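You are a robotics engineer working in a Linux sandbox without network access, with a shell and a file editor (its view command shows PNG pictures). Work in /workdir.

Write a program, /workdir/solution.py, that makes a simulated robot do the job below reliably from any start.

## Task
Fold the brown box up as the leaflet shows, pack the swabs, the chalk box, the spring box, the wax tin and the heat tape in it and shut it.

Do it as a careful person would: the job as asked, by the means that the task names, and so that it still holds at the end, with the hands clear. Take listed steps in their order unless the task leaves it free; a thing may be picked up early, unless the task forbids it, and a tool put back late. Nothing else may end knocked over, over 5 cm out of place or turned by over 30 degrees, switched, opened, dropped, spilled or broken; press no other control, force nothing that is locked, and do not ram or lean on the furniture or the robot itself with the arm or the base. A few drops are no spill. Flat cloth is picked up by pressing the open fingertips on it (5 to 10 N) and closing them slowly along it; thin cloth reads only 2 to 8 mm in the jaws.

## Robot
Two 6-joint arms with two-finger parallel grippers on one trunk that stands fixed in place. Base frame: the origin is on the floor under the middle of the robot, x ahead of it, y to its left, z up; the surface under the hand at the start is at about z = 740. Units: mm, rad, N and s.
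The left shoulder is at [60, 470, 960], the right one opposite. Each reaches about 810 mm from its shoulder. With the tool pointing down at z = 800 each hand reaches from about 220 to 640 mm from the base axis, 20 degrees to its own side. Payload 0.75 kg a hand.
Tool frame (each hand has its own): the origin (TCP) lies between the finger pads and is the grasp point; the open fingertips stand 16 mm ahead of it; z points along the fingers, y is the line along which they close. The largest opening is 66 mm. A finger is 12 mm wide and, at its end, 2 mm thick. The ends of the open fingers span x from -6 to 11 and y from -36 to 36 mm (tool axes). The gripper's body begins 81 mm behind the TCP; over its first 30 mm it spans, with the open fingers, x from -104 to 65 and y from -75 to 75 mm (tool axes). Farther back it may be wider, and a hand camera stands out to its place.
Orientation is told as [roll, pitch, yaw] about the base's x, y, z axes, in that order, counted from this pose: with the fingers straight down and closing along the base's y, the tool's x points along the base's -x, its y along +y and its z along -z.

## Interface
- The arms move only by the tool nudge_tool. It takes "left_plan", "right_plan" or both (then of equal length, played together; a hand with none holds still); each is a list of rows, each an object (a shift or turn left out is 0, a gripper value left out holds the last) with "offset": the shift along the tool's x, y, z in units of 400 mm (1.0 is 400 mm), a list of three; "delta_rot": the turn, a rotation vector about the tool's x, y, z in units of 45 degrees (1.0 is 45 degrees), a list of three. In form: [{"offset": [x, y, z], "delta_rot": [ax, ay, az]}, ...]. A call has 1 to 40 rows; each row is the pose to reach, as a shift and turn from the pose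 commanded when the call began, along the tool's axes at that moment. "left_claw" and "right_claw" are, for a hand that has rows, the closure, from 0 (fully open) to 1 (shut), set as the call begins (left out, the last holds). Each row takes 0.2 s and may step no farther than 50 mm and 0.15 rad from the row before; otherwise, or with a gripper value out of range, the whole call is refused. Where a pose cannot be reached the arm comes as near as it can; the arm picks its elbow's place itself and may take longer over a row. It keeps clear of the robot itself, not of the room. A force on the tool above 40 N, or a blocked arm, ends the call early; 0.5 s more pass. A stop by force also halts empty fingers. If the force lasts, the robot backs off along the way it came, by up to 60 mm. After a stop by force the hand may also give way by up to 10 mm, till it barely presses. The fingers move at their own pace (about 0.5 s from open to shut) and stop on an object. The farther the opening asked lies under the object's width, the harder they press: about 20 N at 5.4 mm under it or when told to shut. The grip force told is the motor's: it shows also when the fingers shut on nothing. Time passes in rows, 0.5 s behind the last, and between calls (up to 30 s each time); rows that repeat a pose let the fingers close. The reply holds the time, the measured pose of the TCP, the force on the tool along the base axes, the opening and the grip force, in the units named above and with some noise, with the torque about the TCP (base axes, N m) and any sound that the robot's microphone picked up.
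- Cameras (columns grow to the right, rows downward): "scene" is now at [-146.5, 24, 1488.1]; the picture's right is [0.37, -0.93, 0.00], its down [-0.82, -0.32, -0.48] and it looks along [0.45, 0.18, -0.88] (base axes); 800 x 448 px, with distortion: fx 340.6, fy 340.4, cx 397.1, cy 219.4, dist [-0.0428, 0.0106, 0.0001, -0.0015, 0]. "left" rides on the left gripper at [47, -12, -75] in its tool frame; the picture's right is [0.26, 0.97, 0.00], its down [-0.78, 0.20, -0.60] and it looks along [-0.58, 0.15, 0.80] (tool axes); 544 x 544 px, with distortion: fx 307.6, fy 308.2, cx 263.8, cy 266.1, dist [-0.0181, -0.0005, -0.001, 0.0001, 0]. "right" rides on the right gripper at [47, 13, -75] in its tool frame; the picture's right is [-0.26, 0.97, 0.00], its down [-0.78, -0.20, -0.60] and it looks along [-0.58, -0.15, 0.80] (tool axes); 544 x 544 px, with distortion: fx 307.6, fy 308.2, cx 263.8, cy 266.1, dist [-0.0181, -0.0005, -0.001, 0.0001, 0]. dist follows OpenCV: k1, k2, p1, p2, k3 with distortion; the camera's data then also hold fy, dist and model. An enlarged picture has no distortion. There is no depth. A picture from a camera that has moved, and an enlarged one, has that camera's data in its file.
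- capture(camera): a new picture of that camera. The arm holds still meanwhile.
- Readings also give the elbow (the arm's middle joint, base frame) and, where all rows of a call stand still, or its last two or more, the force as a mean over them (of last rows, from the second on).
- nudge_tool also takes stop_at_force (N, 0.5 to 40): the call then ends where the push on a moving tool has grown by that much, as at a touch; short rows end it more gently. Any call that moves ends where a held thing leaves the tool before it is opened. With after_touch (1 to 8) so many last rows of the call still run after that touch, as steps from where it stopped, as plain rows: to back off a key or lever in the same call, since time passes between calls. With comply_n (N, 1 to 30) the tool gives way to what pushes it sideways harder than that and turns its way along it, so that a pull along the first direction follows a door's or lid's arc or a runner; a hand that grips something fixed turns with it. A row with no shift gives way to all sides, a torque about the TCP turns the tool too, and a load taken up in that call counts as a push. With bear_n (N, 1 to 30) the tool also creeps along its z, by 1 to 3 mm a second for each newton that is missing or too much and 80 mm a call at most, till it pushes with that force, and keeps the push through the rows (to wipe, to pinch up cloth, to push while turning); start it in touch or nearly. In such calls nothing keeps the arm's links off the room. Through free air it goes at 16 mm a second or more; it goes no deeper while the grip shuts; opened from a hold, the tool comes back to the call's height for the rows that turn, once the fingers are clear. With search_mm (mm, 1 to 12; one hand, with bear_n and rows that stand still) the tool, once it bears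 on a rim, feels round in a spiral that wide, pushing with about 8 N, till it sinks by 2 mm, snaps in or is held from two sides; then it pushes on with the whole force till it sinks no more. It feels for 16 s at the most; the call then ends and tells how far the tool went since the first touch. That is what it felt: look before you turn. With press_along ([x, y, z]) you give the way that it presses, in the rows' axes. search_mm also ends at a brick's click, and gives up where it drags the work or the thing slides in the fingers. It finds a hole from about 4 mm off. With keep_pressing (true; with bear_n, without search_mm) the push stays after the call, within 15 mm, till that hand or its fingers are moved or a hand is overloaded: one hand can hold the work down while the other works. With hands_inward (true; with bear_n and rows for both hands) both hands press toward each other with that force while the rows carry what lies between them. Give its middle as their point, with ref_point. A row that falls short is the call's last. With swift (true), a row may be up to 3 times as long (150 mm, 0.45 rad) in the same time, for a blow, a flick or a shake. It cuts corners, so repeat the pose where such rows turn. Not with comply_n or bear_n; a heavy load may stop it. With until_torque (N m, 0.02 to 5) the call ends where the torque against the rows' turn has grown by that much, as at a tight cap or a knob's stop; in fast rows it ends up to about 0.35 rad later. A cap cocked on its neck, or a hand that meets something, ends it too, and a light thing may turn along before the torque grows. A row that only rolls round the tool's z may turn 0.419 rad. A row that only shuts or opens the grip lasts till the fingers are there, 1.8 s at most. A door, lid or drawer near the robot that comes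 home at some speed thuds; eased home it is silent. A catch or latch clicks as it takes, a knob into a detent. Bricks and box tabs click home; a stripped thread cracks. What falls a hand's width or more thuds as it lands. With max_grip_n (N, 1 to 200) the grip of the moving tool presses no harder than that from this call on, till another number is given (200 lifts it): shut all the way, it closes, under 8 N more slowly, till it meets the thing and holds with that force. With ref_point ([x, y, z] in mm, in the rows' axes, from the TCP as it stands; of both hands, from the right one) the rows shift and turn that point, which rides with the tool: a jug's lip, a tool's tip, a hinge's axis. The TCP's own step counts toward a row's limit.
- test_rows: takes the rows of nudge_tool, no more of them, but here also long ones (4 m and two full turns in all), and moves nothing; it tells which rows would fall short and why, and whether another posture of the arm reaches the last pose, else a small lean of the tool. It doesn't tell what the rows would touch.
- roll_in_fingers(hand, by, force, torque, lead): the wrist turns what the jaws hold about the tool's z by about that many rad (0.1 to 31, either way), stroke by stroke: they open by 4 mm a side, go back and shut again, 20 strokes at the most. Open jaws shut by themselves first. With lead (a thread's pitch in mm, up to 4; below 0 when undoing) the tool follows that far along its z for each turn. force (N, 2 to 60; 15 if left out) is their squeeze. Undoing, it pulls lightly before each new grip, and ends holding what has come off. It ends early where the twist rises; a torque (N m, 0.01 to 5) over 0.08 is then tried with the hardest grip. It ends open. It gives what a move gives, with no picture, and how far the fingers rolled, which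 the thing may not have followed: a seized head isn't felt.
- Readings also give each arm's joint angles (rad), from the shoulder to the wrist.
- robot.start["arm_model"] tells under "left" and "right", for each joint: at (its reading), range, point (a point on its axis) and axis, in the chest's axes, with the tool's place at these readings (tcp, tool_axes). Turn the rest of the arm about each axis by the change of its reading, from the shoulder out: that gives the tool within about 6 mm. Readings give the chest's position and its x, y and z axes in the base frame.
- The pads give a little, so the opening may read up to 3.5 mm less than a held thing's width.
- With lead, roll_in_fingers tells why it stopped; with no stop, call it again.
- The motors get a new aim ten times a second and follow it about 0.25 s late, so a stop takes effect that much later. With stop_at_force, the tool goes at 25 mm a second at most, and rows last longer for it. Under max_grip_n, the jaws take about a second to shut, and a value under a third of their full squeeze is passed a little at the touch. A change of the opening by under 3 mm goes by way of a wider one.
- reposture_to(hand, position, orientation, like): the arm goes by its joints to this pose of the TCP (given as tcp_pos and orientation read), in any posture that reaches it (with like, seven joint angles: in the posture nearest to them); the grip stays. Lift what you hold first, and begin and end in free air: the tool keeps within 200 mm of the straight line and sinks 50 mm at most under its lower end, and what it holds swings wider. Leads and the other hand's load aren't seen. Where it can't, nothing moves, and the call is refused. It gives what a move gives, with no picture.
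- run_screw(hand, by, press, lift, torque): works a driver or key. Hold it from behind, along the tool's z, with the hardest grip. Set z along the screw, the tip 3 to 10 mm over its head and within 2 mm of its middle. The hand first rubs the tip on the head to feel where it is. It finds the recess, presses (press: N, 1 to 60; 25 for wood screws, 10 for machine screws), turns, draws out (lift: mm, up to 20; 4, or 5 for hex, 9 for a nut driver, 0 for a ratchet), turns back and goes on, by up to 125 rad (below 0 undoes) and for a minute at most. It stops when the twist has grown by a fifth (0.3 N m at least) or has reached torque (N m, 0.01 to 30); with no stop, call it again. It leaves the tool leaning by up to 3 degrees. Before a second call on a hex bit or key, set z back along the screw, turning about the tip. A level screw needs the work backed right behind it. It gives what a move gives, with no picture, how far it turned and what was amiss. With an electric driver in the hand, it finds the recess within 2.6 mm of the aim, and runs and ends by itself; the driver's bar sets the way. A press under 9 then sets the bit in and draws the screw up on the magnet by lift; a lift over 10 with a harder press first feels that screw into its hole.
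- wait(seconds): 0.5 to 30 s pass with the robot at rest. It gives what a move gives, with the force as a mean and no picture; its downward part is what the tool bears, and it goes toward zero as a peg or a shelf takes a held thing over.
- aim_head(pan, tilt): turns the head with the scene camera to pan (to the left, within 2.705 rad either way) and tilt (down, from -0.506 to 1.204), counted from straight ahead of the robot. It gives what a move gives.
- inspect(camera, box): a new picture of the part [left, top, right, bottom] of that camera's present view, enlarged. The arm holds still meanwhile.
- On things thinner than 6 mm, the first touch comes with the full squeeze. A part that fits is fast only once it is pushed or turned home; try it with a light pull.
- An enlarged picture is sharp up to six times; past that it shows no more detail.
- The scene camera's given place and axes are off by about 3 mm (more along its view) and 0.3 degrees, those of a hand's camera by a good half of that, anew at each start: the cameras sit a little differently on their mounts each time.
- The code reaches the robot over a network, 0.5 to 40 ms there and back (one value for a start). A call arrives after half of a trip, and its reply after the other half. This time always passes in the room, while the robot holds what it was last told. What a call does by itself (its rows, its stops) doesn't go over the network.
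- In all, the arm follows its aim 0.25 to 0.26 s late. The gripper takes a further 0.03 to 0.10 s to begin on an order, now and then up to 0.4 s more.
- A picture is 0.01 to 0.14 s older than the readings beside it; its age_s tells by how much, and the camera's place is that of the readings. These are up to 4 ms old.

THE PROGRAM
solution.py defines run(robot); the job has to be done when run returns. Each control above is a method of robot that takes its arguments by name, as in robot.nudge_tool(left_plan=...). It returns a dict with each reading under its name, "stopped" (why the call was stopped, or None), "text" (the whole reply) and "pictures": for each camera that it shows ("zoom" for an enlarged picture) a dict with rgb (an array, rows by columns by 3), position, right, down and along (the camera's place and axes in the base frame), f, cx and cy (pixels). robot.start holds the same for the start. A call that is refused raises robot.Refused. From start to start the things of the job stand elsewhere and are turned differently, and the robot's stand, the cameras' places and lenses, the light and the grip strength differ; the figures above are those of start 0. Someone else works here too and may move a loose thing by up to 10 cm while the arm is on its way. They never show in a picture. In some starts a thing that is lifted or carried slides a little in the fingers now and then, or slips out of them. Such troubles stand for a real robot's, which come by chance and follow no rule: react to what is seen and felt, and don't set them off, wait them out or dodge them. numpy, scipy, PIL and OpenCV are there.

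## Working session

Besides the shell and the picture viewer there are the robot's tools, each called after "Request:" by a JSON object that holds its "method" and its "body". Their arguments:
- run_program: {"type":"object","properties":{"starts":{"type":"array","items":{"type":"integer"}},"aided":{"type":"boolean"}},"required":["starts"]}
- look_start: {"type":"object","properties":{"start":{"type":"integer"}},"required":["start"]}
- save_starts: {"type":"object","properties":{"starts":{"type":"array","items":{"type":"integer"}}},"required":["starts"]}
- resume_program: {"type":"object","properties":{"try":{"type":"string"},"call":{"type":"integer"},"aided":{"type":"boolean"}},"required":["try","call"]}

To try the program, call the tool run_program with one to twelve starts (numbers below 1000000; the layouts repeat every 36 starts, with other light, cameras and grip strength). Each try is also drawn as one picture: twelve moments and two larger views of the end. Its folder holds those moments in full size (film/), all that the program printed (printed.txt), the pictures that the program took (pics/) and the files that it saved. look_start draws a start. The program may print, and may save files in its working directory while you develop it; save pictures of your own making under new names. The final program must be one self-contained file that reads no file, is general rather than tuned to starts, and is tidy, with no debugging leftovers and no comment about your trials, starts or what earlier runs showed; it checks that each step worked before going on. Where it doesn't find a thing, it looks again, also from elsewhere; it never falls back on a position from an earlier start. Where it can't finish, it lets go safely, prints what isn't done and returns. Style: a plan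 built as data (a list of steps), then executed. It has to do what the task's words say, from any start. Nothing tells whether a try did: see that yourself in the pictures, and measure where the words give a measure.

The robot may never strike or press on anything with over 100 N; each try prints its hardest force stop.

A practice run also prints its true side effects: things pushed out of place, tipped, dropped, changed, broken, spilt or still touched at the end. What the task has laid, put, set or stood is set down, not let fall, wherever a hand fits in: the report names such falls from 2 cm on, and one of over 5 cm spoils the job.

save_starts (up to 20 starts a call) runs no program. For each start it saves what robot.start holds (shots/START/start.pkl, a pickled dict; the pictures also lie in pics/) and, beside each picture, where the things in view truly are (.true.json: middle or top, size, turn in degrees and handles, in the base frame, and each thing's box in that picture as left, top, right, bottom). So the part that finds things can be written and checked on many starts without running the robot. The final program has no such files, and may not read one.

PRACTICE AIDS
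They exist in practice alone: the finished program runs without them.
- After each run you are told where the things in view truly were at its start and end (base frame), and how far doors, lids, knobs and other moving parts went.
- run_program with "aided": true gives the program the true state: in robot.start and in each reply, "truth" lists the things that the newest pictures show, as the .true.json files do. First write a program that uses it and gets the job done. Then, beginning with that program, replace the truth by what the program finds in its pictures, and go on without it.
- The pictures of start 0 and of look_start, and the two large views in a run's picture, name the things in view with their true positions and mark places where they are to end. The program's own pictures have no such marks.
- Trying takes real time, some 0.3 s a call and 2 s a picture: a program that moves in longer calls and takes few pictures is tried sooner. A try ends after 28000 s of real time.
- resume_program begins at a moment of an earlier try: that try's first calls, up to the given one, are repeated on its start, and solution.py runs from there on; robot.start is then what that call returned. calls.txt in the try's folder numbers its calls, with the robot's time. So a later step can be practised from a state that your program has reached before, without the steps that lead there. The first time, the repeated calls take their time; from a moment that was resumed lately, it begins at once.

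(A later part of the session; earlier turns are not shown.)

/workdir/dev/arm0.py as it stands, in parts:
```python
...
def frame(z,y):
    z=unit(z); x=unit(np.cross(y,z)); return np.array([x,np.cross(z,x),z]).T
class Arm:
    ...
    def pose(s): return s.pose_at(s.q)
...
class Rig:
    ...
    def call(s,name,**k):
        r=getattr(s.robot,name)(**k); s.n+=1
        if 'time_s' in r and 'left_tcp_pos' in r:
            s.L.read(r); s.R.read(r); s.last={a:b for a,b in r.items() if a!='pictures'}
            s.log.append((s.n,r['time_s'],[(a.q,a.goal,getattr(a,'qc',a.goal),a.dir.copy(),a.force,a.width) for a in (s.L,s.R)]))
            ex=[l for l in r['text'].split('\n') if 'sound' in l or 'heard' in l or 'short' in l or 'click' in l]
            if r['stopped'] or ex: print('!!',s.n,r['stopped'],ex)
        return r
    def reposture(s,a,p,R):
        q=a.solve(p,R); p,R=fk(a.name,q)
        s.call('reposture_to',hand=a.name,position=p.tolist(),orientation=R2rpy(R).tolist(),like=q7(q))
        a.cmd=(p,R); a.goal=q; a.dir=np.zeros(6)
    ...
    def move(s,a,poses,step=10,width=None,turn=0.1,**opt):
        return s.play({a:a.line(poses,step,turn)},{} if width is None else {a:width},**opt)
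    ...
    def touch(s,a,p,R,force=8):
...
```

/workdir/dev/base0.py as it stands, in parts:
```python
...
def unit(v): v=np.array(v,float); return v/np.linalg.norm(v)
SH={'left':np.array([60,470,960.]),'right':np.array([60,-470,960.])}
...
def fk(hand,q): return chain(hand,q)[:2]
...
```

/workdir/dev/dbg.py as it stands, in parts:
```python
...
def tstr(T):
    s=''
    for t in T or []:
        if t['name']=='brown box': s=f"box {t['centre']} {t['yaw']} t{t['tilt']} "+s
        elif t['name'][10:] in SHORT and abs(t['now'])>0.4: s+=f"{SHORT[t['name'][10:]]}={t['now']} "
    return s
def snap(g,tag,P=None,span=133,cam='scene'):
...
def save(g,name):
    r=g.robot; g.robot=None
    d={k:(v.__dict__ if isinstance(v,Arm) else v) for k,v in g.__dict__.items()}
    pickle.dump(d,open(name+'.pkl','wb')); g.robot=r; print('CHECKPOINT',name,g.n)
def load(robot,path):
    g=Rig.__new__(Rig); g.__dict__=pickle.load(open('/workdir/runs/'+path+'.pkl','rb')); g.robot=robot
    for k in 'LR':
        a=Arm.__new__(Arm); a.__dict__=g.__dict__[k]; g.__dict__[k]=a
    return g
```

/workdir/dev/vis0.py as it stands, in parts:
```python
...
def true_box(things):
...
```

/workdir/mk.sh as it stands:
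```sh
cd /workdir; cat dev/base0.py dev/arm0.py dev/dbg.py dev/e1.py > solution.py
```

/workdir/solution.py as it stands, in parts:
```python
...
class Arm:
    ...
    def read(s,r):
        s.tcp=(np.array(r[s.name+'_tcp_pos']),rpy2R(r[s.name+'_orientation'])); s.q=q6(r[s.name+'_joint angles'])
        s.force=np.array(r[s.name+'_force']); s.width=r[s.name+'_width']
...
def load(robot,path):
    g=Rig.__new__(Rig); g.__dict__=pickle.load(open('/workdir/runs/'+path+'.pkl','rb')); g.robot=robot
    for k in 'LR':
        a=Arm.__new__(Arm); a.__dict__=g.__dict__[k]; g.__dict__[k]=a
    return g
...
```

Request:
{"method": "run_program", "body": {"starts": [23], "aided": true}}

```text
start 23: the program ran to its end; ended at 25 s after 27 calls; force stops 0; side effects: none; picture: runs/011_start23/film.png
truly, at the start (base frame, mm): brown box middle [437.0, -215.0, 741.0], turned -172.0 degrees; swabs middle [480.0, 182.0, 750.0], turned 115.0 degrees; brown box inside top [438.0, -217.0, 743.0], turned -172.0 degrees; chalk box middle [384.0, 276.0, 749.0], turned -116.0 degrees; spring box middle [562.0, 44.0, 750.0], turned -142.0 degrees; wax tin middle [440.0, 73.0, 750.0], turned 112.0 degrees; heat tape middle [288.0, 33.0, 749.0], turned 78.0 degrees; brown box right front ear middle [290.0, -113.0, 741.0], turned to -0.0 degrees (shut 90.0, open 0.0); brown box front wall middle [420.0, -96.0, 741.0], turned to -0.0 degrees (shut 90.0, open 0.0); brown box wall top middle [416.0, -69.0, 741.0], turned to -0.0 degrees (shut 90.0, open 0.0); brown box right side middle [308.0, -234.0, 741.0], turned to 0.0 degrees (shut 90.0, open 0.0); brown box inner wall middle [412.0, -42.0, 741.0], turned to 0.0 degrees (shut 90.0, open 0.0); brown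 box left front ear middle [549.0, -75.0, 741.0], turned to -0.0 degrees (shut 90.0, open 0.0); brown box right back ear middle [326.0, -353.0, 741.0], turned to 0.0 degrees (shut 90.0, open 0.0); brown box back wall middle [455.0, -335.0, 741.0], turned to -0.0 degrees (shut 90.0, open 0.0); brown box left side middle [567.0, -196.0, 741.0], turned to 0.0 degrees (shut 90.0, open 0.0)
truly, at the end (base frame, mm): brown box middle [450.0, -213.0, 741.0], turned -173.0 degrees; swabs middle [480.0, 182.0, 750.0], turned 115.0 degrees; brown box inside top [450.0, -215.0, 743.0], turned -173.0 degrees; chalk box middle [384.0, 276.0, 749.0], turned -116.0 degrees; spring box middle [562.0, 44.0, 750.0], turned -142.0 degrees; wax tin middle [440.0, 73.0, 750.0], turned 112.0 degrees; heat tape middle [288.0, 33.0, 749.0], turned 78.0 degrees; brown box left side middle [580.0, -198.0, 742.0], turned to 0.0 degrees (shut 90.0, open 0.0); brown box left back ear middle [594.0, -317.0, 742.0], turned to 0.0 degrees (shut 90.0, open 0.0); brown box left front ear middle [565.0, -76.0, 742.0], turned to 0.0 degrees (shut 90.0, open 0.0); brown box back wall middle [464.0, -333.0, 741.0], turned to 0.0 degrees (shut 90.0, open 0.0); brown box front wall middle [435.0, -93.0, 742.0], turned to 0.0 degrees (shut 90.0, open 0.0); brown box wall top middle [432.0, -66.0, 742.0], turned to -0.0 degrees (shut 90.0, open 0.0); brown box inner wall middle [429.0, -40.0, 742.0], turned to -0.0 degrees (shut 90.0, open 0.0); brown box right side middle [320.0, -229.0, 741.0], turned to -0.0 degrees (shut 90.0, open 0.0); brown box left lid wing middle [599.0, -437.0, 742.0], turned to 0.0 degrees (shut 90.0, open 0.0)
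truly, parts that move: brown box right front ear turns from 90 (shut) to 0 (open) degrees: -0 at the start, -0 to -0 on the way, -0 at the end; brown box front wall turns from 90 (shut) to 0 (open) degrees: -0 at the start, -0 to -0 on the way, 0 at the end; brown box wall top turns from 90 (shut) to 0 (open) degrees: -0 at the start, -0 to -0 on the way, -0 at the end; brown box right side turns from 90 (shut) to 0 (open) degrees: 0 at the start, 0 to 0 on the way, -0 at the end; brown box inner wall turns from 90 (shut) to 0 (open) degrees: 0 at the start, 0 to 0 on the way, -0 at the end; brown box left front ear turns from 90 (shut) to 0 (open) degrees: -0 at the start, -0 to -0 on the way, 0 at the end; brown box right back ear turns from 90 (shut) to 0 (open) degrees: 0 at the start, 0 to 0 on the way, 0 at the end; brown box back wall turns from 90 (shut) to 0 (open) degrees: -0 at the start, -0 to -0 on the way, 0 at the end
11 0.994274756148684 tips [104.5   1.1   3.3] [164.1   0.8   0.7] F [ 3.5  1.7 11.1] 59.7 0.0 box [437.0, -215.0, 741.0] -172.0 t0 
12 10.0 hand box [437.0, -215.0, 741.0] -172.0 t0 
CHECKPOINT a 12
13  tips [108.8   1.    2.5] [154.3   0.8   0. ] F [-5.5 -1.9 12.5] 45.6 7.5 box [440.0, -214.0, 741.0] -172.0 t0 
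14 15.8 hand box [440.0, -214.0, 741.0] -172.0 t0 
15 -2 tips [107.6   0.9   3.5] [152.8   0.7   2. ] F [20.4 11.4  0.4] 45.2 5.8 box [439.0, -215.0, 741.0] -172.0 t0 LS=1.3 
16 -1 tips [107.6   0.7   3.1] [152.5   0.5   2.4] F [18.5  9.9  0.1] 44.9 4.4 box [439.0, -215.0, 741.0] -172.0 t0 LS=2.2 
17 0 tips [107.3  -0.5   3. ] [152.2  -0.7   2.7] F [19.9  9.5  0.7] 44.9 4.0 box [438.0, -216.0, 741.0] -172.0 t0 LS=2.9 
18 2 tips [106.5   0.4   3.7] [151.4   0.1   5. ] F [18.9  9.5  0.3] 44.9 4.3 box [438.0, -216.0, 741.0] -172.0 t0 LS=4.8 
19 18.7 t2 box [438.0, -216.0, 741.0] -172.0 t0 LS=4.8 
20 5 tips [110.7  -0.5   4. ] [143.7  -0.4   6.6] F [ 4.7  3.  -1.4] 33.1 0.4 box [441.0, -215.0, 741.0] -172.0 t0 
21 20.1 t5 box [441.0, -215.0, 742.0] -172.0 t0 
22 10 tips [119.7   0.5   4.5] [132.8   0.5   6.7] F [13.3  7.6  1.2] 13.3 0.5 box [447.0, -213.0, 741.0] -173.0 t0 
23 21.6 t10 box [447.0, -213.0, 741.0] -173.0 t0 
24 20 tips [122.4  -1.4   4.3] [122.4  -1.4   4.3] F [12.1  8.1 -4.3] 0.0 11.0 box [450.0, -212.0, 741.0] -173.0 t0 
25 23.1 t20 box [450.0, -212.0, 741.0] -173.0 t0 
26 30 tips [119.9  -2.5   5. ] [119.9  -2.5   5. ] F [11.6  7.6 -6.1] 0.0 11.8 box [450.0, -213.0, 741.0] -173.0 t0 
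27 24.7 t30 box [450.0, -213.0, 741.0] -173.0 t0 
CHECKPOINT b 27
```

```bash
cd /workdir && cat > dev/e1.py <<'EOF'
def run(robot):
    g=Rig(robot); L,R=g.L,g.R
    R.off=np.radians([0.48,0.36,-0.54,-2.34,1.69,-1.74])
    Bp,BR=true_box(robot.start['truth']); g.B=(Bp,BR); W=lambda *p:Bp+BR@np.array(p,float); Bf=lambda p:BR.T@(p-Bp)
    def st(a,tag=''): print(g.n,tag,'tip',Bf(a.pose[0]+a.pose[1][:,1]*a.width/2).round(1),'F',a.force,tstr(g.last['truth']))
    g.call('aim_head',pan=-0.35,tilt=0.9); g.cam=g.call('capture',camera='scene')['pictures']['scene']
    d=unit((W(-20,80,0)-SH['left'])*[1,1,0]); RL=frame(d*np.sin(.95)+[0,0,-np.cos(.95)],np.cross([0,0,1],d))
    g.reposture(L,W(-30,130,120),RL); g.move(L,[(W(-30,82,20),RL)],20,width=0); print(g.touch(L,W(-30,82,3),RL,10)); st(L)
    def P(ax,az,w=50,t=-8,y=-50):
        t=np.radians(t); e=np.array([np.cos(t),0,np.sin(t)])
        return W(*(np.array([ax,y,az])-e*w/2)),BR@frame([np.sin(t),0,-np.cos(t)],e)
    def A(r,a,**k): return P(106.5+r*np.cos(np.radians(a)),1.5+r*np.sin(np.radians(a)),**k)
    g.reposture(R,*P(165,100))
    g.move(R,[P(165,20)],20,width=50)
    dz=g.touch(R,*P(165,0),3); st(R,dz)
    save(g,'a')
    g.move(R,[P(152,dz)],2); st(R)
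    R.push*=0
    for r,a in ((45,1),(45,4),(45,8),(45,12),(42,18),(38,25)):
        g.move(R,[A(r,a)],2); st(R,a)
    snap(g,'up',W(100,0,20),133)
    save(g,'b')
    prev=25
    for a in (45,70,90,110,130,150):
        g.move(R,[A(38,b) for b in np.linspace(prev,a,5)],8); st(R,a)
        snap(g,f'a{a}',W(100,0,20),133)
        prev=max(a-60,10)
        g.move(R,[A(38,b) for b in np.linspace(a,prev,5)],8); st(R,'back')
        if a in(90,150):
          for t in (2,10): g.call('wait',seconds=t); st(R,'wait')
        save(g,f'c{a}')
    snap(g,f'end',W(100,0,20),133)
EOF
sh mk.sh
```

```text
(no output)
```

Request:
{"method": "run_program", "body": {"starts": [23], "aided": true}}

```text
start 23: the program crashed; ended at 4 s after 3 calls; force stops 0; side effects: none; picture: runs/012_start23/film.png
truly, at the start (base frame, mm): brown box middle [437.0, -215.0, 741.0], turned -172.0 degrees; swabs middle [480.0, 182.0, 750.0], turned 115.0 degrees; brown box inside top [438.0, -217.0, 743.0], turned -172.0 degrees; chalk box middle [384.0, 276.0, 749.0], turned -116.0 degrees; spring box middle [562.0, 44.0, 750.0], turned -142.0 degrees; wax tin middle [440.0, 73.0, 750.0], turned 112.0 degrees; heat tape middle [288.0, 33.0, 749.0], turned 78.0 degrees; brown box right front ear middle [290.0, -113.0, 741.0], turned to -0.0 degrees (shut 90.0, open 0.0); brown box front wall middle [420.0, -96.0, 741.0], turned to -0.0 degrees (shut 90.0, open 0.0); brown box wall top middle [416.0, -69.0, 741.0], turned to -0.0 degrees (shut 90.0, open 0.0); brown box right side middle [308.0, -234.0, 741.0], turned to 0.0 degrees (shut 90.0, open 0.0); brown box inner wall middle [412.0, -42.0, 741.0], turned to 0.0 degrees (shut 90.0, open 0.0); brown box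 left front ear middle [549.0, -75.0, 741.0], turned to -0.0 degrees (shut 90.0, open 0.0); brown box right back ear middle [326.0, -353.0, 741.0], turned to 0.0 degrees (shut 90.0, open 0.0); brown box back wall middle [455.0, -335.0, 741.0], turned to -0.0 degrees (shut 90.0, open 0.0); brown box left side middle [567.0, -196.0, 741.0], turned to 0.0 degrees (shut 90.0, open 0.0)
truly, at the end (base frame, mm): brown box middle [437.0, -215.0, 741.0], turned -172.0 degrees; swabs middle [480.0, 182.0, 750.0], turned 115.0 degrees; brown box inside top [438.0, -217.0, 743.0], turned -172.0 degrees; chalk box middle [384.0, 276.0, 749.0], turned -116.0 degrees; spring box middle [562.0, 44.0, 750.0], turned -142.0 degrees; wax tin middle [440.0, 73.0, 750.0], turned 112.0 degrees; heat tape middle [288.0, 33.0, 749.0], turned 78.0 degrees; brown box wall top middle [416.0, -69.0, 741.0], turned to -0.0 degrees (shut 90.0, open 0.0); brown box front wall middle [420.0, -96.0, 741.0], turned to -0.0 degrees (shut 90.0, open 0.0); brown box inner wall middle [412.0, -42.0, 741.0], turned to 0.0 degrees (shut 90.0, open 0.0); brown box right front ear middle [290.0, -113.0, 741.0], turned to -0.0 degrees (shut 90.0, open 0.0); brown box left front ear middle [549.0, -75.0, 741.0], turned to -0.0 degrees (shut 90.0, open 0.0); brown box right side middle [308.0, -234.0, 741.0], turned to 0.0 degrees (shut 90.0, open 0.0); brown box left side middle [567.0, -196.0, 741.0], turned to 0.0 degrees (shut 90.0, open 0.0); brown box back wall middle [455.0, -335.0, 741.0], turned to -0.0 degrees (shut 90.0, open 0.0); brown box right back ear middle [326.0, -353.0, 741.0], turned to 0.0 degrees (shut 90.0, open 0.0)
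truly, parts that move: brown box right front ear turns from 90 (shut) to 0 (open) degrees: -0 at the start, -0 to -0 on the way, -0 at the end; brown box front wall turns from 90 (shut) to 0 (open) degrees: -0 at the start, -0 to -0 on the way, -0 at the end; brown box wall top turns from 90 (shut) to 0 (open) degrees: -0 at the start, -0 to -0 on the way, -0 at the end; brown box right side turns from 90 (shut) to 0 (open) degrees: 0 at the start, 0 to 0 on the way, 0 at the end; brown box inner wall turns from 90 (shut) to 0 (open) degrees: 0 at the start, 0 to 0 on the way, 0 at the end; brown box left front ear turns from 90 (shut) to 0 (open) degrees: -0 at the start, -0 to -0 on the way, -0 at the end; brown box right back ear turns from 90 (shut) to 0 (open) degrees: 0 at the start, 0 to 0 on the way, 0 at the end; brown box back wall turns from 90 (shut) to 0 (open) degrees: -0 at the start, -0 to -0 on the way, -0 at the end
Traceback (most recent call last):
  File "solution.py", line 200, in run
    g.reposture(L,W(-30,130,120),RL); g.move(L,[(W(-30,82,20),RL)],20,width=0); print(g.touch(L,W(-30,82,3),RL,10)); st(L)
                                      ~~~~~~^^^^^^^^^^^^^^^^^^^^^^^^^^^^^^^^^^
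  File "solution.py", line 146, in move
    return s.play({a:a.line(poses,step,turn)},{} if width is None else {a:width},**opt)
                     ~~~~~~^^^^^^^^^^^^^^^^^
  File "solution.py", line 93, in line
    if np.abs(q2-q).max()>1: raise ValueError(f'flip {q} {q2}')
                             ^^^^^^^^^^^^^^^^^^^^^^^^^^^^^^^^^^
ValueError: flip [ 1.04  0.66  1.52  1.13  0.02 -1.15] [ 1.04  0.71  1.49  2.35  0.01 -2.36]
```

```bash
cd /workdir && sed -i 's/(\.95)/(.68)/g; s/W(-30,82/W(-70,80/g; s/W(-30,130/W(-70,130/' dev/e1.py && sh mk.sh
```

```text
(no output)
```

Request:
{"method": "run_program", "body": {"starts": [23], "aided": true}}

```text
start 23: the program crashed; ended at 1 s after 3 calls; force stops 0; side effects: none; picture: runs/013_start23/film.png
truly, at the start (base frame, mm): brown box middle [437.0, -215.0, 741.0], turned -172.0 degrees; swabs middle [480.0, 182.0, 750.0], turned 115.0 degrees; brown box inside top [438.0, -217.0, 743.0], turned -172.0 degrees; chalk box middle [384.0, 276.0, 749.0], turned -116.0 degrees; spring box middle [562.0, 44.0, 750.0], turned -142.0 degrees; wax tin middle [440.0, 73.0, 750.0], turned 112.0 degrees; heat tape middle [288.0, 33.0, 749.0], turned 78.0 degrees; brown box right front ear middle [290.0, -113.0, 741.0], turned to -0.0 degrees (shut 90.0, open 0.0); brown box front wall middle [420.0, -96.0, 741.0], turned to -0.0 degrees (shut 90.0, open 0.0); brown box wall top middle [416.0, -69.0, 741.0], turned to -0.0 degrees (shut 90.0, open 0.0); brown box right side middle [308.0, -234.0, 741.0], turned to 0.0 degrees (shut 90.0, open 0.0); brown box inner wall middle [412.0, -42.0, 741.0], turned to 0.0 degrees (shut 90.0, open 0.0); brown box left front ear middle [549.0,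 -75.0, 741.0], turned to -0.0 degrees (shut 90.0, open 0.0); brown box right back ear middle [326.0, -353.0, 741.0], turned to 0.0 degrees (shut 90.0, open 0.0); brown box back wall middle [455.0, -335.0, 741.0], turned to -0.0 degrees (shut 90.0, open 0.0); brown box left side middle [567.0, -196.0, 741.0], turned to 0.0 degrees (shut 90.0, open 0.0)
truly, at the end (base frame, mm): brown box middle [437.0, -215.0, 741.0], turned -172.0 degrees; swabs middle [480.0, 182.0, 750.0], turned 115.0 degrees; brown box inside top [438.0, -217.0, 743.0], turned -172.0 degrees; chalk box middle [384.0, 276.0, 749.0], turned -116.0 degrees; spring box middle [562.0, 44.0, 750.0], turned -142.0 degrees; wax tin middle [440.0, 73.0, 750.0], turned 112.0 degrees; heat tape middle [288.0, 33.0, 749.0], turned 78.0 degrees; brown box right front ear middle [290.0, -113.0, 741.0], turned to -0.0 degrees (shut 90.0, open 0.0); brown box front wall middle [420.0, -96.0, 741.0], turned to -0.0 degrees (shut 90.0, open 0.0); brown box wall top middle [416.0, -69.0, 741.0], turned to -0.0 degrees (shut 90.0, open 0.0); brown box right side middle [308.0, -234.0, 741.0], turned to 0.0 degrees (shut 90.0, open 0.0); brown box inner wall middle [412.0, -42.0, 741.0], turned to 0.0 degrees (shut 90.0, open 0.0); brown box left front ear middle [549.0, -75.0, 741.0], turned to -0.0 degrees (shut 90.0, open 0.0); brown box right back ear middle [326.0, -353.0, 741.0], turned to 0.0 degrees (shut 90.0, open 0.0); brown box back wall middle [455.0, -335.0, 741.0], turned to -0.0 degrees (shut 90.0, open 0.0); brown box left side middle [567.0, -196.0, 741.0], turned to 0.0 degrees (shut 90.0, open 0.0)
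truly, parts that move: brown box right front ear turns from 90 (shut) to 0 (open) degrees: -0 at the start, -0 to -0 on the way, -0 at the end; brown box front wall turns from 90 (shut) to 0 (open) degrees: -0 at the start, -0 to -0 on the way, -0 at the end; brown box wall top turns from 90 (shut) to 0 (open) degrees: -0 at the start, -0 to -0 on the way, -0 at the end; brown box right side turns from 90 (shut) to 0 (open) degrees: 0 at the start, 0 to 0 on the way, 0 at the end; brown box inner wall turns from 90 (shut) to 0 (open) degrees: 0 at the start, 0 to 0 on the way, 0 at the end; brown box left front ear turns from 90 (shut) to 0 (open) degrees: -0 at the start, -0 to -0 on the way, -0 at the end; brown box right back ear turns from 90 (shut) to 0 (open) degrees: 0 at the start, 0 to 0 on the way, 0 at the end; brown box back wall turns from 90 (shut) to 0 (open) degrees: -0 at the start, -0 to -0 on the way, -0 at the end
Traceback (most recent call last):
  File "solution.py", line 200, in run
    g.reposture(L,W(-70,130,120),RL); g.move(L,[(W(-70,80,20),RL)],20,width=0); print(g.touch(L,W(-70,80,3),RL,10)); st(L)
    ~~~~~~~~~~~^^^^^^^^^^^^^^^^^^^^^
  File "solution.py", line 132, in reposture
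    s.call('reposture_to',hand=a.name,position=p.tolist(),orientation=R2rpy(R).tolist(),like=q7(q))
    ~~~~~~^^^^^^^^^^^^^^^^^^^^^^^^^^^^^^^^^^^^^^^^^^^^^^^^^^^^^^^^^^^^^^^^^^^^^^^^^^^^^^^^^^^^^^^^^
  File "solution.py", line 123, in call
    r=getattr(s.robot,name)(**k); s.n+=1
Refused: it found no way there; nothing moved
```

```bash
cd /workdir && cat > dev/dry.py <<'EOF'
"""Kinematic dry run of solution.py: catches Python errors and unreachable poses."""
import sys,os,json,pickle,numpy as np,io,contextlib
sys.path.insert(0,'/workdir/dev'); os.makedirs('/tmp/dry',exist_ok=True); os.chdir('/tmp/dry')
G={'__name__':'sol'}; exec(compile(open('/workdir/solution.py').read(),'solution.py','exec'),G)
import base0
st=int(sys.argv[1]); S=pickle.load(open(f'/workdir/shots/{st}/start.pkl','rb')); S['truth']=json.load(open(f'/workdir/shots/{st}/pics/000_scene.true.json'))['things']
HULL=np.array([(x,y,z) for x in(-33,33) for y in(-75,75) for z in(-82,-108)]+[(x,y,z) for x in(-104,) for y in(-25,25) for z in(-97,-125)]+[(62,y,-80) for y in(-20,20)]+[(x,y,z) for x in(-30,30) for y in(-30,30) for z in(-140,-180,-220)],float)
def call(s,name,**k):
    s.n+=1; r=dict(S); r['pictures']=dict(S['pictures'],zoom=S['pictures']['scene']); s.last=S
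    for a in (s.L,s.R):
        a.q=a.goal.copy()
        if a.name+'_claw' in k: a.width=66*(1-k[a.name+'_claw'])
        p,R=base0.fk(a.name,a.q+a.off); H=p+HULL@R.T
        if H[:,2].min()<744: print('DRY table',s.n,a.name,H[:,2].min(),file=sys.stderr)
        if ((H[:,0]<192)&(H[:,2]<845)).any(): print('DRY plate',s.n,a.name,file=sys.stderr)
    return r
G['Rig'].call=call
class Rb: start=S; Refused=RuntimeError
with contextlib.redirect_stdout(io.StringIO()): G['run'](Rb)
print('dry ok')
EOF
sed -i "s/    d=unit((W(-20/    g.reposture(R,[520,-300,900],R0)\n    d=unit((W(-20/" dev/e1.py; sh mk.sh; python3 dev/dry.py 23
```

```text
Traceback (most recent call last):
  File "/workdir/dev/dry.py", line 19, in <module>
    with contextlib.redirect_stdout(io.StringIO()): G['run'](Rb)
                                                    ~~~~~~~~^^^^
  File "solution.py", line 206, in run
    g.reposture(R,*P(165,100))
    ~~~~~~~~~~~^^^^^^^^^^^^^^^
  File "solution.py", line 131, in reposture
    q=a.solve(p,R); p,R=fk(a.name,q)
  File "solution.py", line 84, in solve
    if not c: raise ValueError(f'{s.name} cannot reach {p} {R[:,2]} {R[:,1]}')
              ^^^^^^^^^^^^^^^^^^^^^^^^^^^^^^^^^^^^^^^^^^^^^^^^^^^^^^^^^^^^^^^^
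ValueError: right cannot reach [ 583.5  -244.13  843.48] [-0.14 -0.02 -0.99] [ 0.98  0.14 -0.14]
```

Request:
{"method": "run_program", "body": {"starts": [23], "aided": true}}

```text
start 23: the program crashed; ended at 12 s after 12 calls; force stops 0; side effects: kit box is still touched; picture: runs/014_start23/film.png
truly, at the start (base frame, mm): brown box middle [437.0, -215.0, 741.0], turned -172.0 degrees; swabs middle [480.0, 182.0, 750.0], turned 115.0 degrees; brown box inside top [438.0, -217.0, 743.0], turned -172.0 degrees; chalk box middle [384.0, 276.0, 749.0], turned -116.0 degrees; spring box middle [562.0, 44.0, 750.0], turned -142.0 degrees; wax tin middle [440.0, 73.0, 750.0], turned 112.0 degrees; heat tape middle [288.0, 33.0, 749.0], turned 78.0 degrees; brown box right front ear middle [290.0, -113.0, 741.0], turned to -0.0 degrees (shut 90.0, open 0.0); brown box front wall middle [420.0, -96.0, 741.0], turned to -0.0 degrees (shut 90.0, open 0.0); brown box wall top middle [416.0, -69.0, 741.0], turned to -0.0 degrees (shut 90.0, open 0.0); brown box right side middle [308.0, -234.0, 741.0], turned to 0.0 degrees (shut 90.0, open 0.0); brown box inner wall middle [412.0, -42.0, 741.0], turned to 0.0 degrees (shut 90.0, open 0.0); brown box left front ear middle [549.0, -75.0, 741.0], turned to -0.0 degrees (shut 90.0, open 0.0); brown box right back ear middle [326.0, -353.0, 741.0], turned to 0.0 degrees (shut 90.0, open 0.0); brown box back wall middle [455.0, -335.0, 741.0], turned to -0.0 degrees (shut 90.0, open 0.0); brown box left side middle [567.0, -196.0, 741.0], turned to 0.0 degrees (shut 90.0, open 0.0)
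truly, at the end (base frame, mm): brown box middle [438.0, -215.0, 741.0], turned -172.0 degrees; swabs middle [480.0, 182.0, 750.0], turned 115.0 degrees; brown box inside top [438.0, -217.0, 743.0], turned -172.0 degrees; chalk box middle [384.0, 276.0, 749.0], turned -116.0 degrees; spring box middle [562.0, 44.0, 750.0], turned -142.0 degrees; wax tin middle [440.0, 73.0, 750.0], turned 112.0 degrees; heat tape middle [288.0, 33.0, 749.0], turned 78.0 degrees; brown box right front ear middle [291.0, -113.0, 741.0], turned to 0.0 degrees (shut 90.0, open 0.0); brown box front wall middle [420.0, -96.0, 741.0], turned to 0.0 degrees (shut 90.0, open 0.0); brown box wall top middle [416.0, -68.0, 742.0], turned to -0.0 degrees (shut 90.0, open 0.0); brown box right side middle [308.0, -234.0, 741.0], turned to 0.0 degrees (shut 90.0, open 0.0); brown box inner wall middle [412.0, -42.0, 742.0], turned to -0.0 degrees (shut 90.0, open 0.0); brown box left back ear middle [584.0, -315.0, 742.0], turned to 0.0 degrees (shut 90.0, open 0.0); brown box back wall middle [455.0, -334.0, 742.0], turned to -0.0 degrees (shut 90.0, open 0.0); brown box left side middle [567.0, -196.0, 742.0], turned to -0.0 degrees (shut 90.0, open 0.0); brown box left front ear middle [549.0, -75.0, 741.0], turned to 0.0 degrees (shut 90.0, open 0.0)
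truly, parts that move: brown box right front ear turns from 90 (shut) to 0 (open) degrees: -0 at the start, -0 to -0 on the way, 0 at the end; brown box front wall turns from 90 (shut) to 0 (open) degrees: -0 at the start, -0 to -0 on the way, 0 at the end; brown box wall top turns from 90 (shut) to 0 (open) degrees: -0 at the start, -0 to -0 on the way, -0 at the end; brown box right side turns from 90 (shut) to 0 (open) degrees: 0 at the start, 0 to 0 on the way, 0 at the end; brown box inner wall turns from 90 (shut) to 0 (open) degrees: 0 at the start, 0 to 0 on the way, -0 at the end; brown box left front ear turns from 90 (shut) to 0 (open) degrees: -0 at the start, -0 to -0 on the way, 0 at the end; brown box right back ear turns from 90 (shut) to 0 (open) degrees: 0 at the start, 0 to 0 on the way, 0 at the end; brown box back wall turns from 90 (shut) to 0 (open) degrees: -0 at the start, -0 to -0 on the way, -0 at the end
5.280792283739515
12  tip [-70.   78.8   8.4] F [ 1.3 -4.8 15.2] box [438.0, -215.0, 741.0] -172.0 t0 
Traceback (most recent call last):
  File "solution.py", line 206, in run
    g.reposture(R,*P(165,100))
    ~~~~~~~~~~~^^^^^^^^^^^^^^^
  File "solution.py", line 131, in reposture
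    q=a.solve(p,R); p,R=fk(a.name,q)
  File "solution.py", line 84, in solve
    if not c: raise ValueError(f'{s.name} cannot reach {p} {R[:,2]} {R[:,1]}')
              ^^^^^^^^^^^^^^^^^^^^^^^^^^^^^^^^^^^^^^^^^^^^^^^^^^^^^^^^^^^^^^^^
ValueError: right cannot reach [ 583.5  -244.13  843.48] [-0.14 -0.02 -0.99] [ 0.98  0.14 -0.14]
```

```bash
cd /workdir && sed -i "s/w=50,t=-8,y=-50/w=62,t=-6,y=-80/; s/P(165,100)/P(165,50)/" dev/e1.py; sh mk.sh; python3 dev/dry.py 23 2>&1 | tail -3
```

```text
dry ok
```

```bash
cd /workdir && sed -i "s/width=50/width=62/" dev/e1.py; sh mk.sh
```

```text
(no output)
```

Request:
{"method": "run_program", "body": {"starts": [23], "aided": true}}

```text
start 23: the program ran to its end; ended at 82 s after 54 calls; force stops 0; side effects: kit box is still touched; picture: runs/015_start23/film.png
truly, at the start (base frame, mm): brown box middle [437.0, -215.0, 741.0], turned -172.0 degrees; swabs middle [480.0, 182.0, 750.0], turned 115.0 degrees; brown box inside top [438.0, -217.0, 743.0], turned -172.0 degrees; chalk box middle [384.0, 276.0, 749.0], turned -116.0 degrees; spring box middle [562.0, 44.0, 750.0], turned -142.0 degrees; wax tin middle [440.0, 73.0, 750.0], turned 112.0 degrees; heat tape middle [288.0, 33.0, 749.0], turned 78.0 degrees; brown box right front ear middle [290.0, -113.0, 741.0], turned to -0.0 degrees (shut 90.0, open 0.0); brown box front wall middle [420.0, -96.0, 741.0], turned to -0.0 degrees (shut 90.0, open 0.0); brown box wall top middle [416.0, -69.0, 741.0], turned to -0.0 degrees (shut 90.0, open 0.0); brown box right side middle [308.0, -234.0, 741.0], turned to 0.0 degrees (shut 90.0, open 0.0); brown box inner wall middle [412.0, -42.0, 741.0], turned to 0.0 degrees (shut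 90.0, open 0.0); brown box left front ear middle [549.0, -75.0, 741.0], turned to -0.0 degrees (shut 90.0, open 0.0); brown box right back ear middle [326.0, -353.0, 741.0], turned to 0.0 degrees (shut 90.0, open 0.0); brown box back wall middle [455.0, -335.0, 741.0], turned to -0.0 degrees (shut 90.0, open 0.0); brown box left side middle [567.0, -196.0, 741.0], turned to 0.0 degrees (shut 90.0, open 0.0)
truly, at the end (base frame, mm): brown box middle [438.0, -215.0, 741.0], turned -172.0 degrees; swabs middle [480.0, 182.0, 750.0], turned 115.0 degrees; brown box inside top [438.0, -216.0, 743.0], turned -172.0 degrees; chalk box middle [384.0, 276.0, 749.0], turned -116.0 degrees; spring box middle [562.0, 44.0, 750.0], turned -142.0 degrees; wax tin middle [440.0, 73.0, 750.0], turned 112.0 degrees; heat tape middle [288.0, 33.0, 749.0], turned 78.0 degrees; brown box right front ear middle [291.0, -113.0, 742.0], turned to 0.0 degrees (shut 90.0, open 0.0); brown box front wall middle [420.0, -95.0, 741.0], turned to 0.0 degrees (shut 90.0, open 0.0); brown box left back ear middle [584.0, -315.0, 742.0], turned to 0.1 degrees (shut 90.0, open 0.0); brown box wall top middle [416.0, -68.0, 742.0], turned to -0.0 degrees (shut 90.0, open 0.0); brown box back wall middle [455.0, -334.0, 742.0], turned to -0.0 degrees (shut 90.0, open 0.0); brown box right side middle [308.0, -234.0, 741.0], turned to 0.0 degrees (shut 90.0, open 0.0); brown box left side middle [567.0, -196.0, 742.0], turned to 0.3 degrees (shut 90.0, open 0.0); brown box inner wall middle [412.0, -42.0, 742.0], turned to -0.0 degrees (shut 90.0, open 0.0); brown box left lid wing middle [592.0, -434.0, 742.0], turned to 0.0 degrees (shut 90.0, open 0.0)
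truly, parts that move: brown box right front ear turns from 90 (shut) to 0 (open) degrees: -0 at the start, -0 to -0 on the way, 0 at the end; brown box front wall turns from 90 (shut) to 0 (open) degrees: -0 at the start, -0 to -0 on the way, 0 at the end; brown box wall top turns from 90 (shut) to 0 (open) degrees: -0 at the start, -0 to -0 on the way, -0 at the end; brown box right side turns from 90 (shut) to 0 (open) degrees: 0 at the start, 0 to 0 on the way, 0 at the end; brown box inner wall turns from 90 (shut) to 0 (open) degrees: 0 at the start, 0 to 0 on the way, -0 at the end; brown box left front ear turns from 90 (shut) to 0 (open) degrees: -0 at the start, -0 to -0 on the way, 0 at the end; brown box right back ear turns from 90 (shut) to 0 (open) degrees: 0 at the start, 0 to 0 on the way, 0 at the end; brown box back wall turns from 90 (shut) to 0 (open) degrees: -0 at the start, -0 to -0 on the way, -0 at the end
] -172.0 t0 
25 1 tip [150.5 -78.3   4.6] F [ 8.9  3.9 -6. ] box [438.0, -215.0, 741.0] -172.0 t0 
26 4 tip [149.8 -78.    6.8] F [ 5.9  1.  -5.9] box [438.0, -215.0, 741.0] -172.0 t0 
27 8 tip [150.5 -77.8   8.8] F [19.2  5.3 -5.6] box [438.0, -215.0, 741.0] -172.0 t0 
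28 12 tip [150.1 -77.9  11.9] F [12.7  4.1 -6.3] box [438.0, -215.0, 741.0] -172.0 t0 
29 18 tip [148.7 -78.2  16.4] F [21.9  6.4 -5.2] box [438.0, -215.0, 741.0] -172.0 t0 
30 25 tip [142.  -78.   19.2] F [21.3  6.9 -5.2] box [438.0, -215.0, 741.0] -172.0 t0 
31 29.9 up box [438.0, -215.0, 741.0] -172.0 t0 
CHECKPOINT b 31
32 45 tip [134.5 -77.4  30.7] F [20.1  6.8 -5. ] box [438.0, -215.0, 741.0] -172.0 t0 
33 31.4 a45 box [438.0, -215.0, 741.0] -172.0 t0 
34 back tip [144.  -79.4   8.6] F [-16.   -5.2   3.3] box [438.0, -215.0, 741.0] -172.0 t0 
CHECKPOINT c45 34
35 70 tip [120.5 -78.4  38.7] F [18.4  6.2 -3.7] box [438.0, -215.0, 741.0] -172.0 t0 
36 35.3 a70 box [438.0, -215.0, 741.0] -172.0 t0 
37 back tip [143.5 -80.1   8.4] F [-15.4  -4.9   3.2] box [438.0, -215.0, 741.0] -172.0 t0 
CHECKPOINT c70 37
38 90 tip [107.9 -77.6  42.4] F [17.5  5.8 -4.6] box [438.0, -215.0, 741.0] -172.0 t0 
39 40.0 a90 box [438.0, -215.0, 741.0] -172.0 t0 
40 back tip [139.8 -80.1  20. ] F [-16.8  -5.3   2.6] box [438.0, -215.0, 741.0] -172.0 t0 
41 wait tip [140.4 -79.9  19.8] F [-15.2  -5.5   2.1] box [438.0, -215.0, 741.0] -172.0 t0 
42 wait tip [141.  -80.4  19.8] F [-8.6 -1.4  2.4] box [438.0, -215.0, 741.0] -172.0 t0 
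CHECKPOINT c90 42
43 110 tip [ 94.5 -78.2  39.1] F [16.5  5.9 -4.9] box [438.0, -215.0, 741.0] -172.0 t0 
44 57.6 a110 box [438.0, -215.0, 741.0] -172.0 t0 
45 back tip [131.1 -81.3  31.2] F [-16.3  -6.    1.8] box [438.0, -215.0, 741.0] -172.0 t0 
CHECKPOINT c110 45
46 130 tip [ 83.  -78.2  32. ] F [16.   6.6 -5. ] box [438.0, -215.0, 741.0] -172.0 t0 
47 62.3 a130 box [438.0, -215.0, 741.0] -172.0 t0 
48 back tip [120.2 -79.3  37.1] F [-15.1  -6.    1.6] box [438.0, -215.0, 741.0] -172.0 t0 
CHECKPOINT c130 48
49 150 tip [ 75.3 -78.8  21.7] F [14.9  4.8 -5.4] box [438.0, -215.0, 741.0] -172.0 t0 
50 67.0 a150 box [438.0, -215.0, 741.0] -172.0 t0 
51 back tip [107.  -80.6  38.1] F [-14.8  -5.1   1.4] box [438.0, -215.0, 741.0] -172.0 t0 
52 wait tip [107.9 -80.4  39.2] F [-12.2  -4.8   2.3] box [438.0, -215.0, 741.0] -172.0 t0 
53 wait tip [108.  -80.4  37.9] F [-7.  -2.7  1.3] box [438.0, -215.0, 741.0] -172.0 t0 
CHECKPOINT c150 53
54 82.3 end box [438.0, -215.0, 741.0] -172.0 t0
```

```bash
cd /workdir && head -6 runs/015_start23/printed.txt; cat > dev/showlog.py <<'EOF'
import sys; sys.path.insert(0,'/workdir/dev')
from base0 import *
g=pickle.load(open('/workdir/runs/'+sys.argv[1]+'.pkl','rb')); k='LR'.index(sys.argv[2]); h=('left','right')[k]
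pq=None
for n,t,A in g['log']:
    q,goal,qc,d,F,w=A[k][:6]
    if int(sys.argv[3])<=n<=int(sys.argv[4]):
        print(n,t,'dq',np.degrees(q-pq)[[0,1,2,4]].round(1),'q-goal',np.degrees(q-goal)[[0,1,2,4]],'q-qc',np.degrees(q-qc)[[0,1,2,4]],'dir',d[[0,1,2,4]].round(0),'e',(fk(h,q)[0]-fk(h,goal)[0]).round(1),'z %.1f'%fk(h,q)[0][2])
    pq=q
EOF
python3 dev/showlog.py 015_start23/b R 14 30
```

```text
6.116766673204893
12  tip [-66.2  79.    9.2] F [-4.5  8.9 13.5] box [438.0, -214.0, 741.0] -172.0 t0 
23 0.22338456583349853 tip [162.4 -79.7   0.1] F [-17.5  -5.9  10.1] box [438.0, -214.0, 741.0] -172.0 t0 
CHECKPOINT a 23
24  tip [153.1 -80.    1.2] F [22.2  8.2 -4.4] box [438.0, -215.0, 741.0] -172.0 t0 
25 1 tip [150.5 -78.3   4.6] F [ 8.9  3.9 -6. ] box [438.0, -215.0, 741.0] -172.0 t0 
14 14.6 dq [ 0.   1.9  0.2 -3.4] q-goal [ 0.09  0.16 -0.39  0.17] q-qc [ 0.09  0.67 -0.48  0.38] dir [ 0.  1.  1. -1.] e [0.3 1.4 0.3] z 779.5
15 15.9 dq [ 0.   1.3  0.4 -1.6] q-goal [ 0.09  0.02 -0.15  0.13] q-qc [ 0.09  0.53 -0.24  0.34] dir [ 0.  1.  1. -1.] e [-0.2  1.2  0.6] z 764.8
16 16.7 dq [ 0.   0.   0.4 -0.2] q-goal [ 0.09  0.02  0.25 -0.1 ] q-qc [0.24 0.54 0.05 0.22] dir [-1.  1.  1. -1.] e [-1.3  0.7 -1.4] z 762.9
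17 17.4 dq [-0.2 -0.1 -0.3  0.1] q-goal [-0.13 -0.04 -0.03  0.02] q-qc [ 0.09  0.49  0.96 -0.3 ] dir [-1.  1. -1.  1.] e [ 0.6 -1.   0.6] z 764.8
18 18.1 dq [ 0.   0.1 -0.1  0.1] q-goal [-0.13  0.02 -0.15  0.13] q-qc [-0.28  0.52  0.82 -0.17] dir [ 1.  1. -1.  1.] e [ 0.5 -0.6  0.6] z 764.8
19 19.0 dq [ 0.3  0.1  0.7 -0.4] q-goal [ 0.15  0.13  0.6  -0.27] q-qc [-0.11  0.65  0.59 -0.03] dir [ 1.  1.  1. -1.] e [-2.7  0.  -4.2] z 760.0
20 19.7 dq [ 0.   0.   0.1 -0.1] q-goal [ 0.15 -0.12  0.65 -0.13] q-qc [-0.11  0.4   0.65  0.1 ] dir [ 1.  1.  1. -1.] e [-2.6 -0.1 -2. ] z 759.7
21 20.5 dq [ 0.   0.  -0.2  0. ] q-goal [ 0.15 -0.37  0.49  0.11] q-qc [-0.11  0.15  0.51  0.35] dir [ 1.  1.  1. -1.] e [-1.8  0.2  1.3] z 760.5
22 21.2 dq [0.  0.1 0.  0. ] q-goal [ 0.15 -0.5   0.5   0.35] q-qc [-0.11  0.01  0.61  0.59] dir [ 1.  1.  1. -1.] e [-2.2  0.   2.7] z 759.4
23 21.9 dq [0. 0. 0. 0.] q-goal [ 0.15 -0.23  0.49  0.09] q-qc [-0.11 -0.08  0.42  0.35] dir [ 1.  1.  1. -1.] e [-2.2  0.  -0.1] z 759.4
24 23.8 dq [ 0.1 -3.5  6.9 -4. ] q-goal [ 0.01 -0.09 -0.01 -0.18] q-qc [-0.25  2.12 -0.19  0.07] dir [ 1. -1.  1. -1.] e [1.  0.1 0.8] z 760.2
25 24.7 dq [ 0.2 -0.8  0.9  0. ] q-goal [ 0.23 -0.55  0.64 -0.26] q-qc [-0.03  2.02  0.63 -0.29] dir [ 1. -1.  1.  0.] e [-1.3  1.5  2.2] z 763.7
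26 25.6 dq [ 0.  -0.1 -0.2  0.6] q-goal [ 0.22 -0.4   0.36  0.16] q-qc [-0.03  2.17  0.35 -0.03] dir [ 1. -1.  1.  1.] e [-1.9  1.7  2.2] z 766.0
27 26.6 dq [ 0.  -0.2 -0.1  0.1] q-goal [ 0.22 -0.17  0.14 -0.02] q-qc [-0.04  2.39  0.14 -0.21] dir [ 1. -1.  1.  1.] e [-0.9  1.9  1. ] z 768.0
28 27.5 dq [ 0.  -0.4  0.2  0.2] q-goal [ 0.21 -0.13  0.06  0.03] q-qc [-0.05  2.42  0.05 -0.17] dir [ 1. -1.  1.  1.] e [-0.7  1.9  1. ] z 771.1
29 28.6 dq [ 0.  -0.9  0.9 -0.1] q-goal [ 0.12  0.32 -1.03  0.55] q-qc [-0.14  2.85 -1.04  0.78] dir [ 1. -1.  1. -1.] e [2.  2.  1.9] z 775.6
30 29.9 dq [ 0.2 -1.9  3.2 -1.3] q-goal [ 0.18  0.03 -0.4   0.21] q-qc [-0.08  2.54 -0.41  0.44] dir [ 1. -1.  1. -1.] e [0.7 2.  1.6] z 778.3
```

```bash
cd /workdir && cat > dev/e1.py <<'EOF'
def run(robot):
    g=load(robot,'015_start23/a'); L,R=g.L,g.R
    Bp,BR=g.B; W=lambda *p:Bp+BR@np.array(p,float); Bf=lambda p:BR.T@(p-Bp)
    def st(a,tag=''): print(g.n,tag,Bf(a.pose[0]+a.pose[1][:,1]*a.width/2).round(1),tstr(g.last['truth'])[4:])
    def P(ax,az,w=62,t=-6,y=-80):
        t=np.radians(t); e=np.array([np.cos(t),0,np.sin(t)])
        return W(*(np.array([ax,y,az])-e*w/2)),BR@frame([np.sin(t),0,-np.cos(t)],e)
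    def A(r,a,**k): return P(104+r*np.cos(np.radians(a)),0+r*np.sin(np.radians(a)),**k)
    R.push[2]=-6
    g.move(R,[P(148,0)],2); st(R)
    R.push*=0
    for r,a in ((44,1),(44,4),(44,8),(44,12),(42,18),(38,25)):
        g.move(R,[A(r,a)],2); st(R,a)
    snap(g,'up',W(100,0,20),133)
    save(g,'b')
    prev=25
    for a in (45,70,90,110,130,150):
        g.move(R,[A(38,b) for b in np.linspace(prev,a,5)],8)
        snap(g,f'a{a}',W(100,0,20),133)
        prev=max(a-60,10)
        g.move(R,[A(38,b) for b in np.linspace(a,prev,5)],8); st(R,'back')
        if a in(90,150):
          for t in (2,10): g.call('wait',seconds=t); st(R,'wait')
    snap(g,f'end',W(100,0,20),133); save(g,'c')
EOF
sh mk.sh
```

```text
(no output)
```

Request:
{"method": "resume_program", "body": {"try": "015_start23", "call": 23, "aided": true}}

```text
start 23: the program ran to its end; ended at 83 s after 31 calls; force stops 0; side effects: kit box is still touched; picture: runs/016_start23/film.png
truly, at the start (base frame, mm): brown box middle [437.0, -215.0, 741.0], turned -172.0 degrees; swabs middle [480.0, 182.0, 750.0], turned 115.0 degrees; brown box inside top [438.0, -217.0, 743.0], turned -172.0 degrees; chalk box middle [384.0, 276.0, 749.0], turned -116.0 degrees; spring box middle [562.0, 44.0, 750.0], turned -142.0 degrees; wax tin middle [440.0, 73.0, 750.0], turned 112.0 degrees; heat tape middle [288.0, 33.0, 749.0], turned 78.0 degrees; brown box right front ear middle [290.0, -113.0, 741.0], turned to -0.0 degrees (shut 90.0, open 0.0); brown box front wall middle [420.0, -96.0, 741.0], turned to -0.0 degrees (shut 90.0, open 0.0); brown box wall top middle [416.0, -69.0, 741.0], turned to -0.0 degrees (shut 90.0, open 0.0); brown box right side middle [308.0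, -234.0, 741.0], turned to 0.0 degrees (shut 90.0, open 0.0); brown box inner wall middle [412.0, -42.0, 741.0], turned to 0.0 degrees (shut 90.0, open 0.0); brown box left front ear middle [549.0, -75.0, 741.0], turned to -0.0 degrees (shut 90.0, open 0.0); brown box right back ear middle [326.0, -353.0, 741.0], turned to 0.0 degrees (shut 90.0, open 0.0); brown box back wall middle [455.0, -335.0, 741.0], turned to -0.0 degrees (shut 90.0, open 0.0); brown box left side middle [567.0, -196.0, 741.0], turned to 0.0 degrees (shut 90.0, open 0.0)
truly, at the end (base frame, mm): brown box middle [436.0, -216.0, 741.0], turned -172.0 degrees; swabs middle [480.0, 182.0, 750.0], turned 115.0 degrees; brown box inside top [436.0, -218.0, 743.0], turned -172.0 degrees; chalk box middle [384.0, 276.0, 749.0], turned -116.0 degrees; spring box middle [562.0, 44.0, 750.0], turned -142.0 degrees; wax tin middle [440.0, 73.0, 750.0], turned 112.0 degrees; heat tape middle [288.0, 33.0, 749.0], turned 78.0 degrees; brown box right front ear middle [291.0, -112.0, 742.0], turned to 0.0 degrees (shut 90.0, open 0.0); brown box front wall middle [420.0, -96.0, 741.0], turned to 0.0 degrees (shut 90.0, open 0.0); brown box left back ear middle [581.0, -318.0, 742.0], turned to 0.1 degrees (shut 90.0, open 0.0); brown box wall top middle [417.0, -69.0, 742.0], turned to -0.0 degrees (shut 90.0, open 0.0); brown box back wall middle [452.0, -336.0, 742.0], turned to -0.0 degrees (shut 90.0, open 0.0); brown box left side middle [566.0, -199.0, 742.0], turned to 0.9 degrees (shut 90.0, open 0.0); brown box right side middle [307.0, -233.0, 741.0], turned to 0.0 degrees (shut 90.0, open 0.0); brown box inner wall middle [413.0, -43.0, 742.0], turned to -0.0 degrees (shut 90.0, open 0.0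); brown box left lid wing middle [587.0, -438.0, 742.0], turned to 0.0 degrees (shut 90.0, open 0.0)
truly, parts that move: brown box right front ear turns from 90 (shut) to 0 (open) degrees: -0 at the start, -0 to -0 on the way, 0 at the end; brown box front wall turns from 90 (shut) to 0 (open) degrees: -0 at the start, -0 to -0 on the way, 0 at the end; brown box wall top turns from 90 (shut) to 0 (open) degrees: -0 at the start, -0 to -0 on the way, -0 at the end; brown box right side turns from 90 (shut) to 0 (open) degrees: 0 at the start, 0 to 0 on the way, 0 at the end; brown box inner wall turns from 90 (shut) to 0 (open) degrees: 0 at the start, 0 to 0 on the way, -0 at the end; brown box left front ear turns from 90 (shut) to 0 (open) degrees: -0 at the start, -0 to -0 on the way, 0 at the end; brown box right back ear turns from 90 (shut) to 0 (open) degrees: 0 at the start, 0 to 0 on the way, 0 at the end; brown box back wall turns from 90 (shut) to 0 (open) degrees: -0 at the start, -0 to -0 on the way, -0 at the end
24  [150.8 -80.7   0.5] [437.0, -215.0, 741.0] -172.0 t0 
25 1 [148.1 -82.9   1.8] [436.0, -216.0, 741.0] -172.0 t0 LS=0.9 
26 4 [147.4 -78.6   4.7] [436.0, -216.0, 741.0] -172.0 t0 LS=0.9 
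27 8 [147.9 -78.5   7.8] [436.0, -216.0, 741.0] -172.0 t0 LS=0.9 
28 12 [148.  -78.4  10.6] [436.0, -216.0, 741.0] -172.0 t0 LS=0.9 
29 18 [147.3 -78.6  15.1] [436.0, -216.0, 741.0] -172.0 t0 LS=0.9 
30 25 [139.3 -78.6  17.8] [436.0, -216.0, 741.0] -172.0 t0 LS=0.9 
31 30.1 up box [436.0, -216.0, 741.0] -172.0 t0 LS=0.9 
CHECKPOINT b 31
33 31.6 a45 box [436.0, -216.0, 741.0] -172.0 t0 LS=0.9 
34 back [141.6 -79.4   7.5] [436.0, -216.0, 741.0] -172.0 t0 LS=0.9 
36 35.5 a70 box [436.0, -216.0, 741.0] -172.0 t0 LS=0.9 
37 back [141.4 -80.4   6.7] [436.0, -216.0, 741.0] -172.0 t0 LS=0.9 
39 40.2 a90 box [436.0, -216.0, 741.0] -172.0 t0 LS=0.9 
40 back [137.8 -79.9  18.7] [436.0, -216.0, 741.0] -172.0 t0 LS=0.9 
41 wait [138.  -79.8  19.2] [436.0, -216.0, 741.0] -172.0 t0 LS=0.9 
42 wait [138.4 -79.7  18.4] [436.0, -216.0, 741.0] -172.0 t0 LS=0.9 
44 57.9 a110 box [436.0, -216.0, 741.0] -172.0 t0 LS=0.9 
45 back [129.5 -80.7  29.5] [436.0, -216.0, 741.0] -172.0 t0 LS=0.9 
47 62.6 a130 box [436.0, -216.0, 741.0] -172.0 t0 LS=0.9 
48 back [117.2 -79.5  36.1] [436.0, -216.0, 741.0] -172.0 t0 LS=0.9 
50 67.2 a150 box [436.0, -216.0, 741.0] -172.0 t0 LS=0.9 
51 back [103.7 -81.3  36.6] [436.0, -216.0, 741.0] -172.0 t0 LS=0.9 
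52 wait [104.9 -81.1  36.4] [436.0, -216.0, 741.0] -172.0 t0 LS=0.9 
53 wait [105.7 -80.8  36.5] [436.0, -216.0, 741.0] -172.0 t0 LS=0.9 
54 82.6 end box [436.0, -216.0, 741.0] -172.0 t0 LS=0.9 
CHECKPOINT c 54
```

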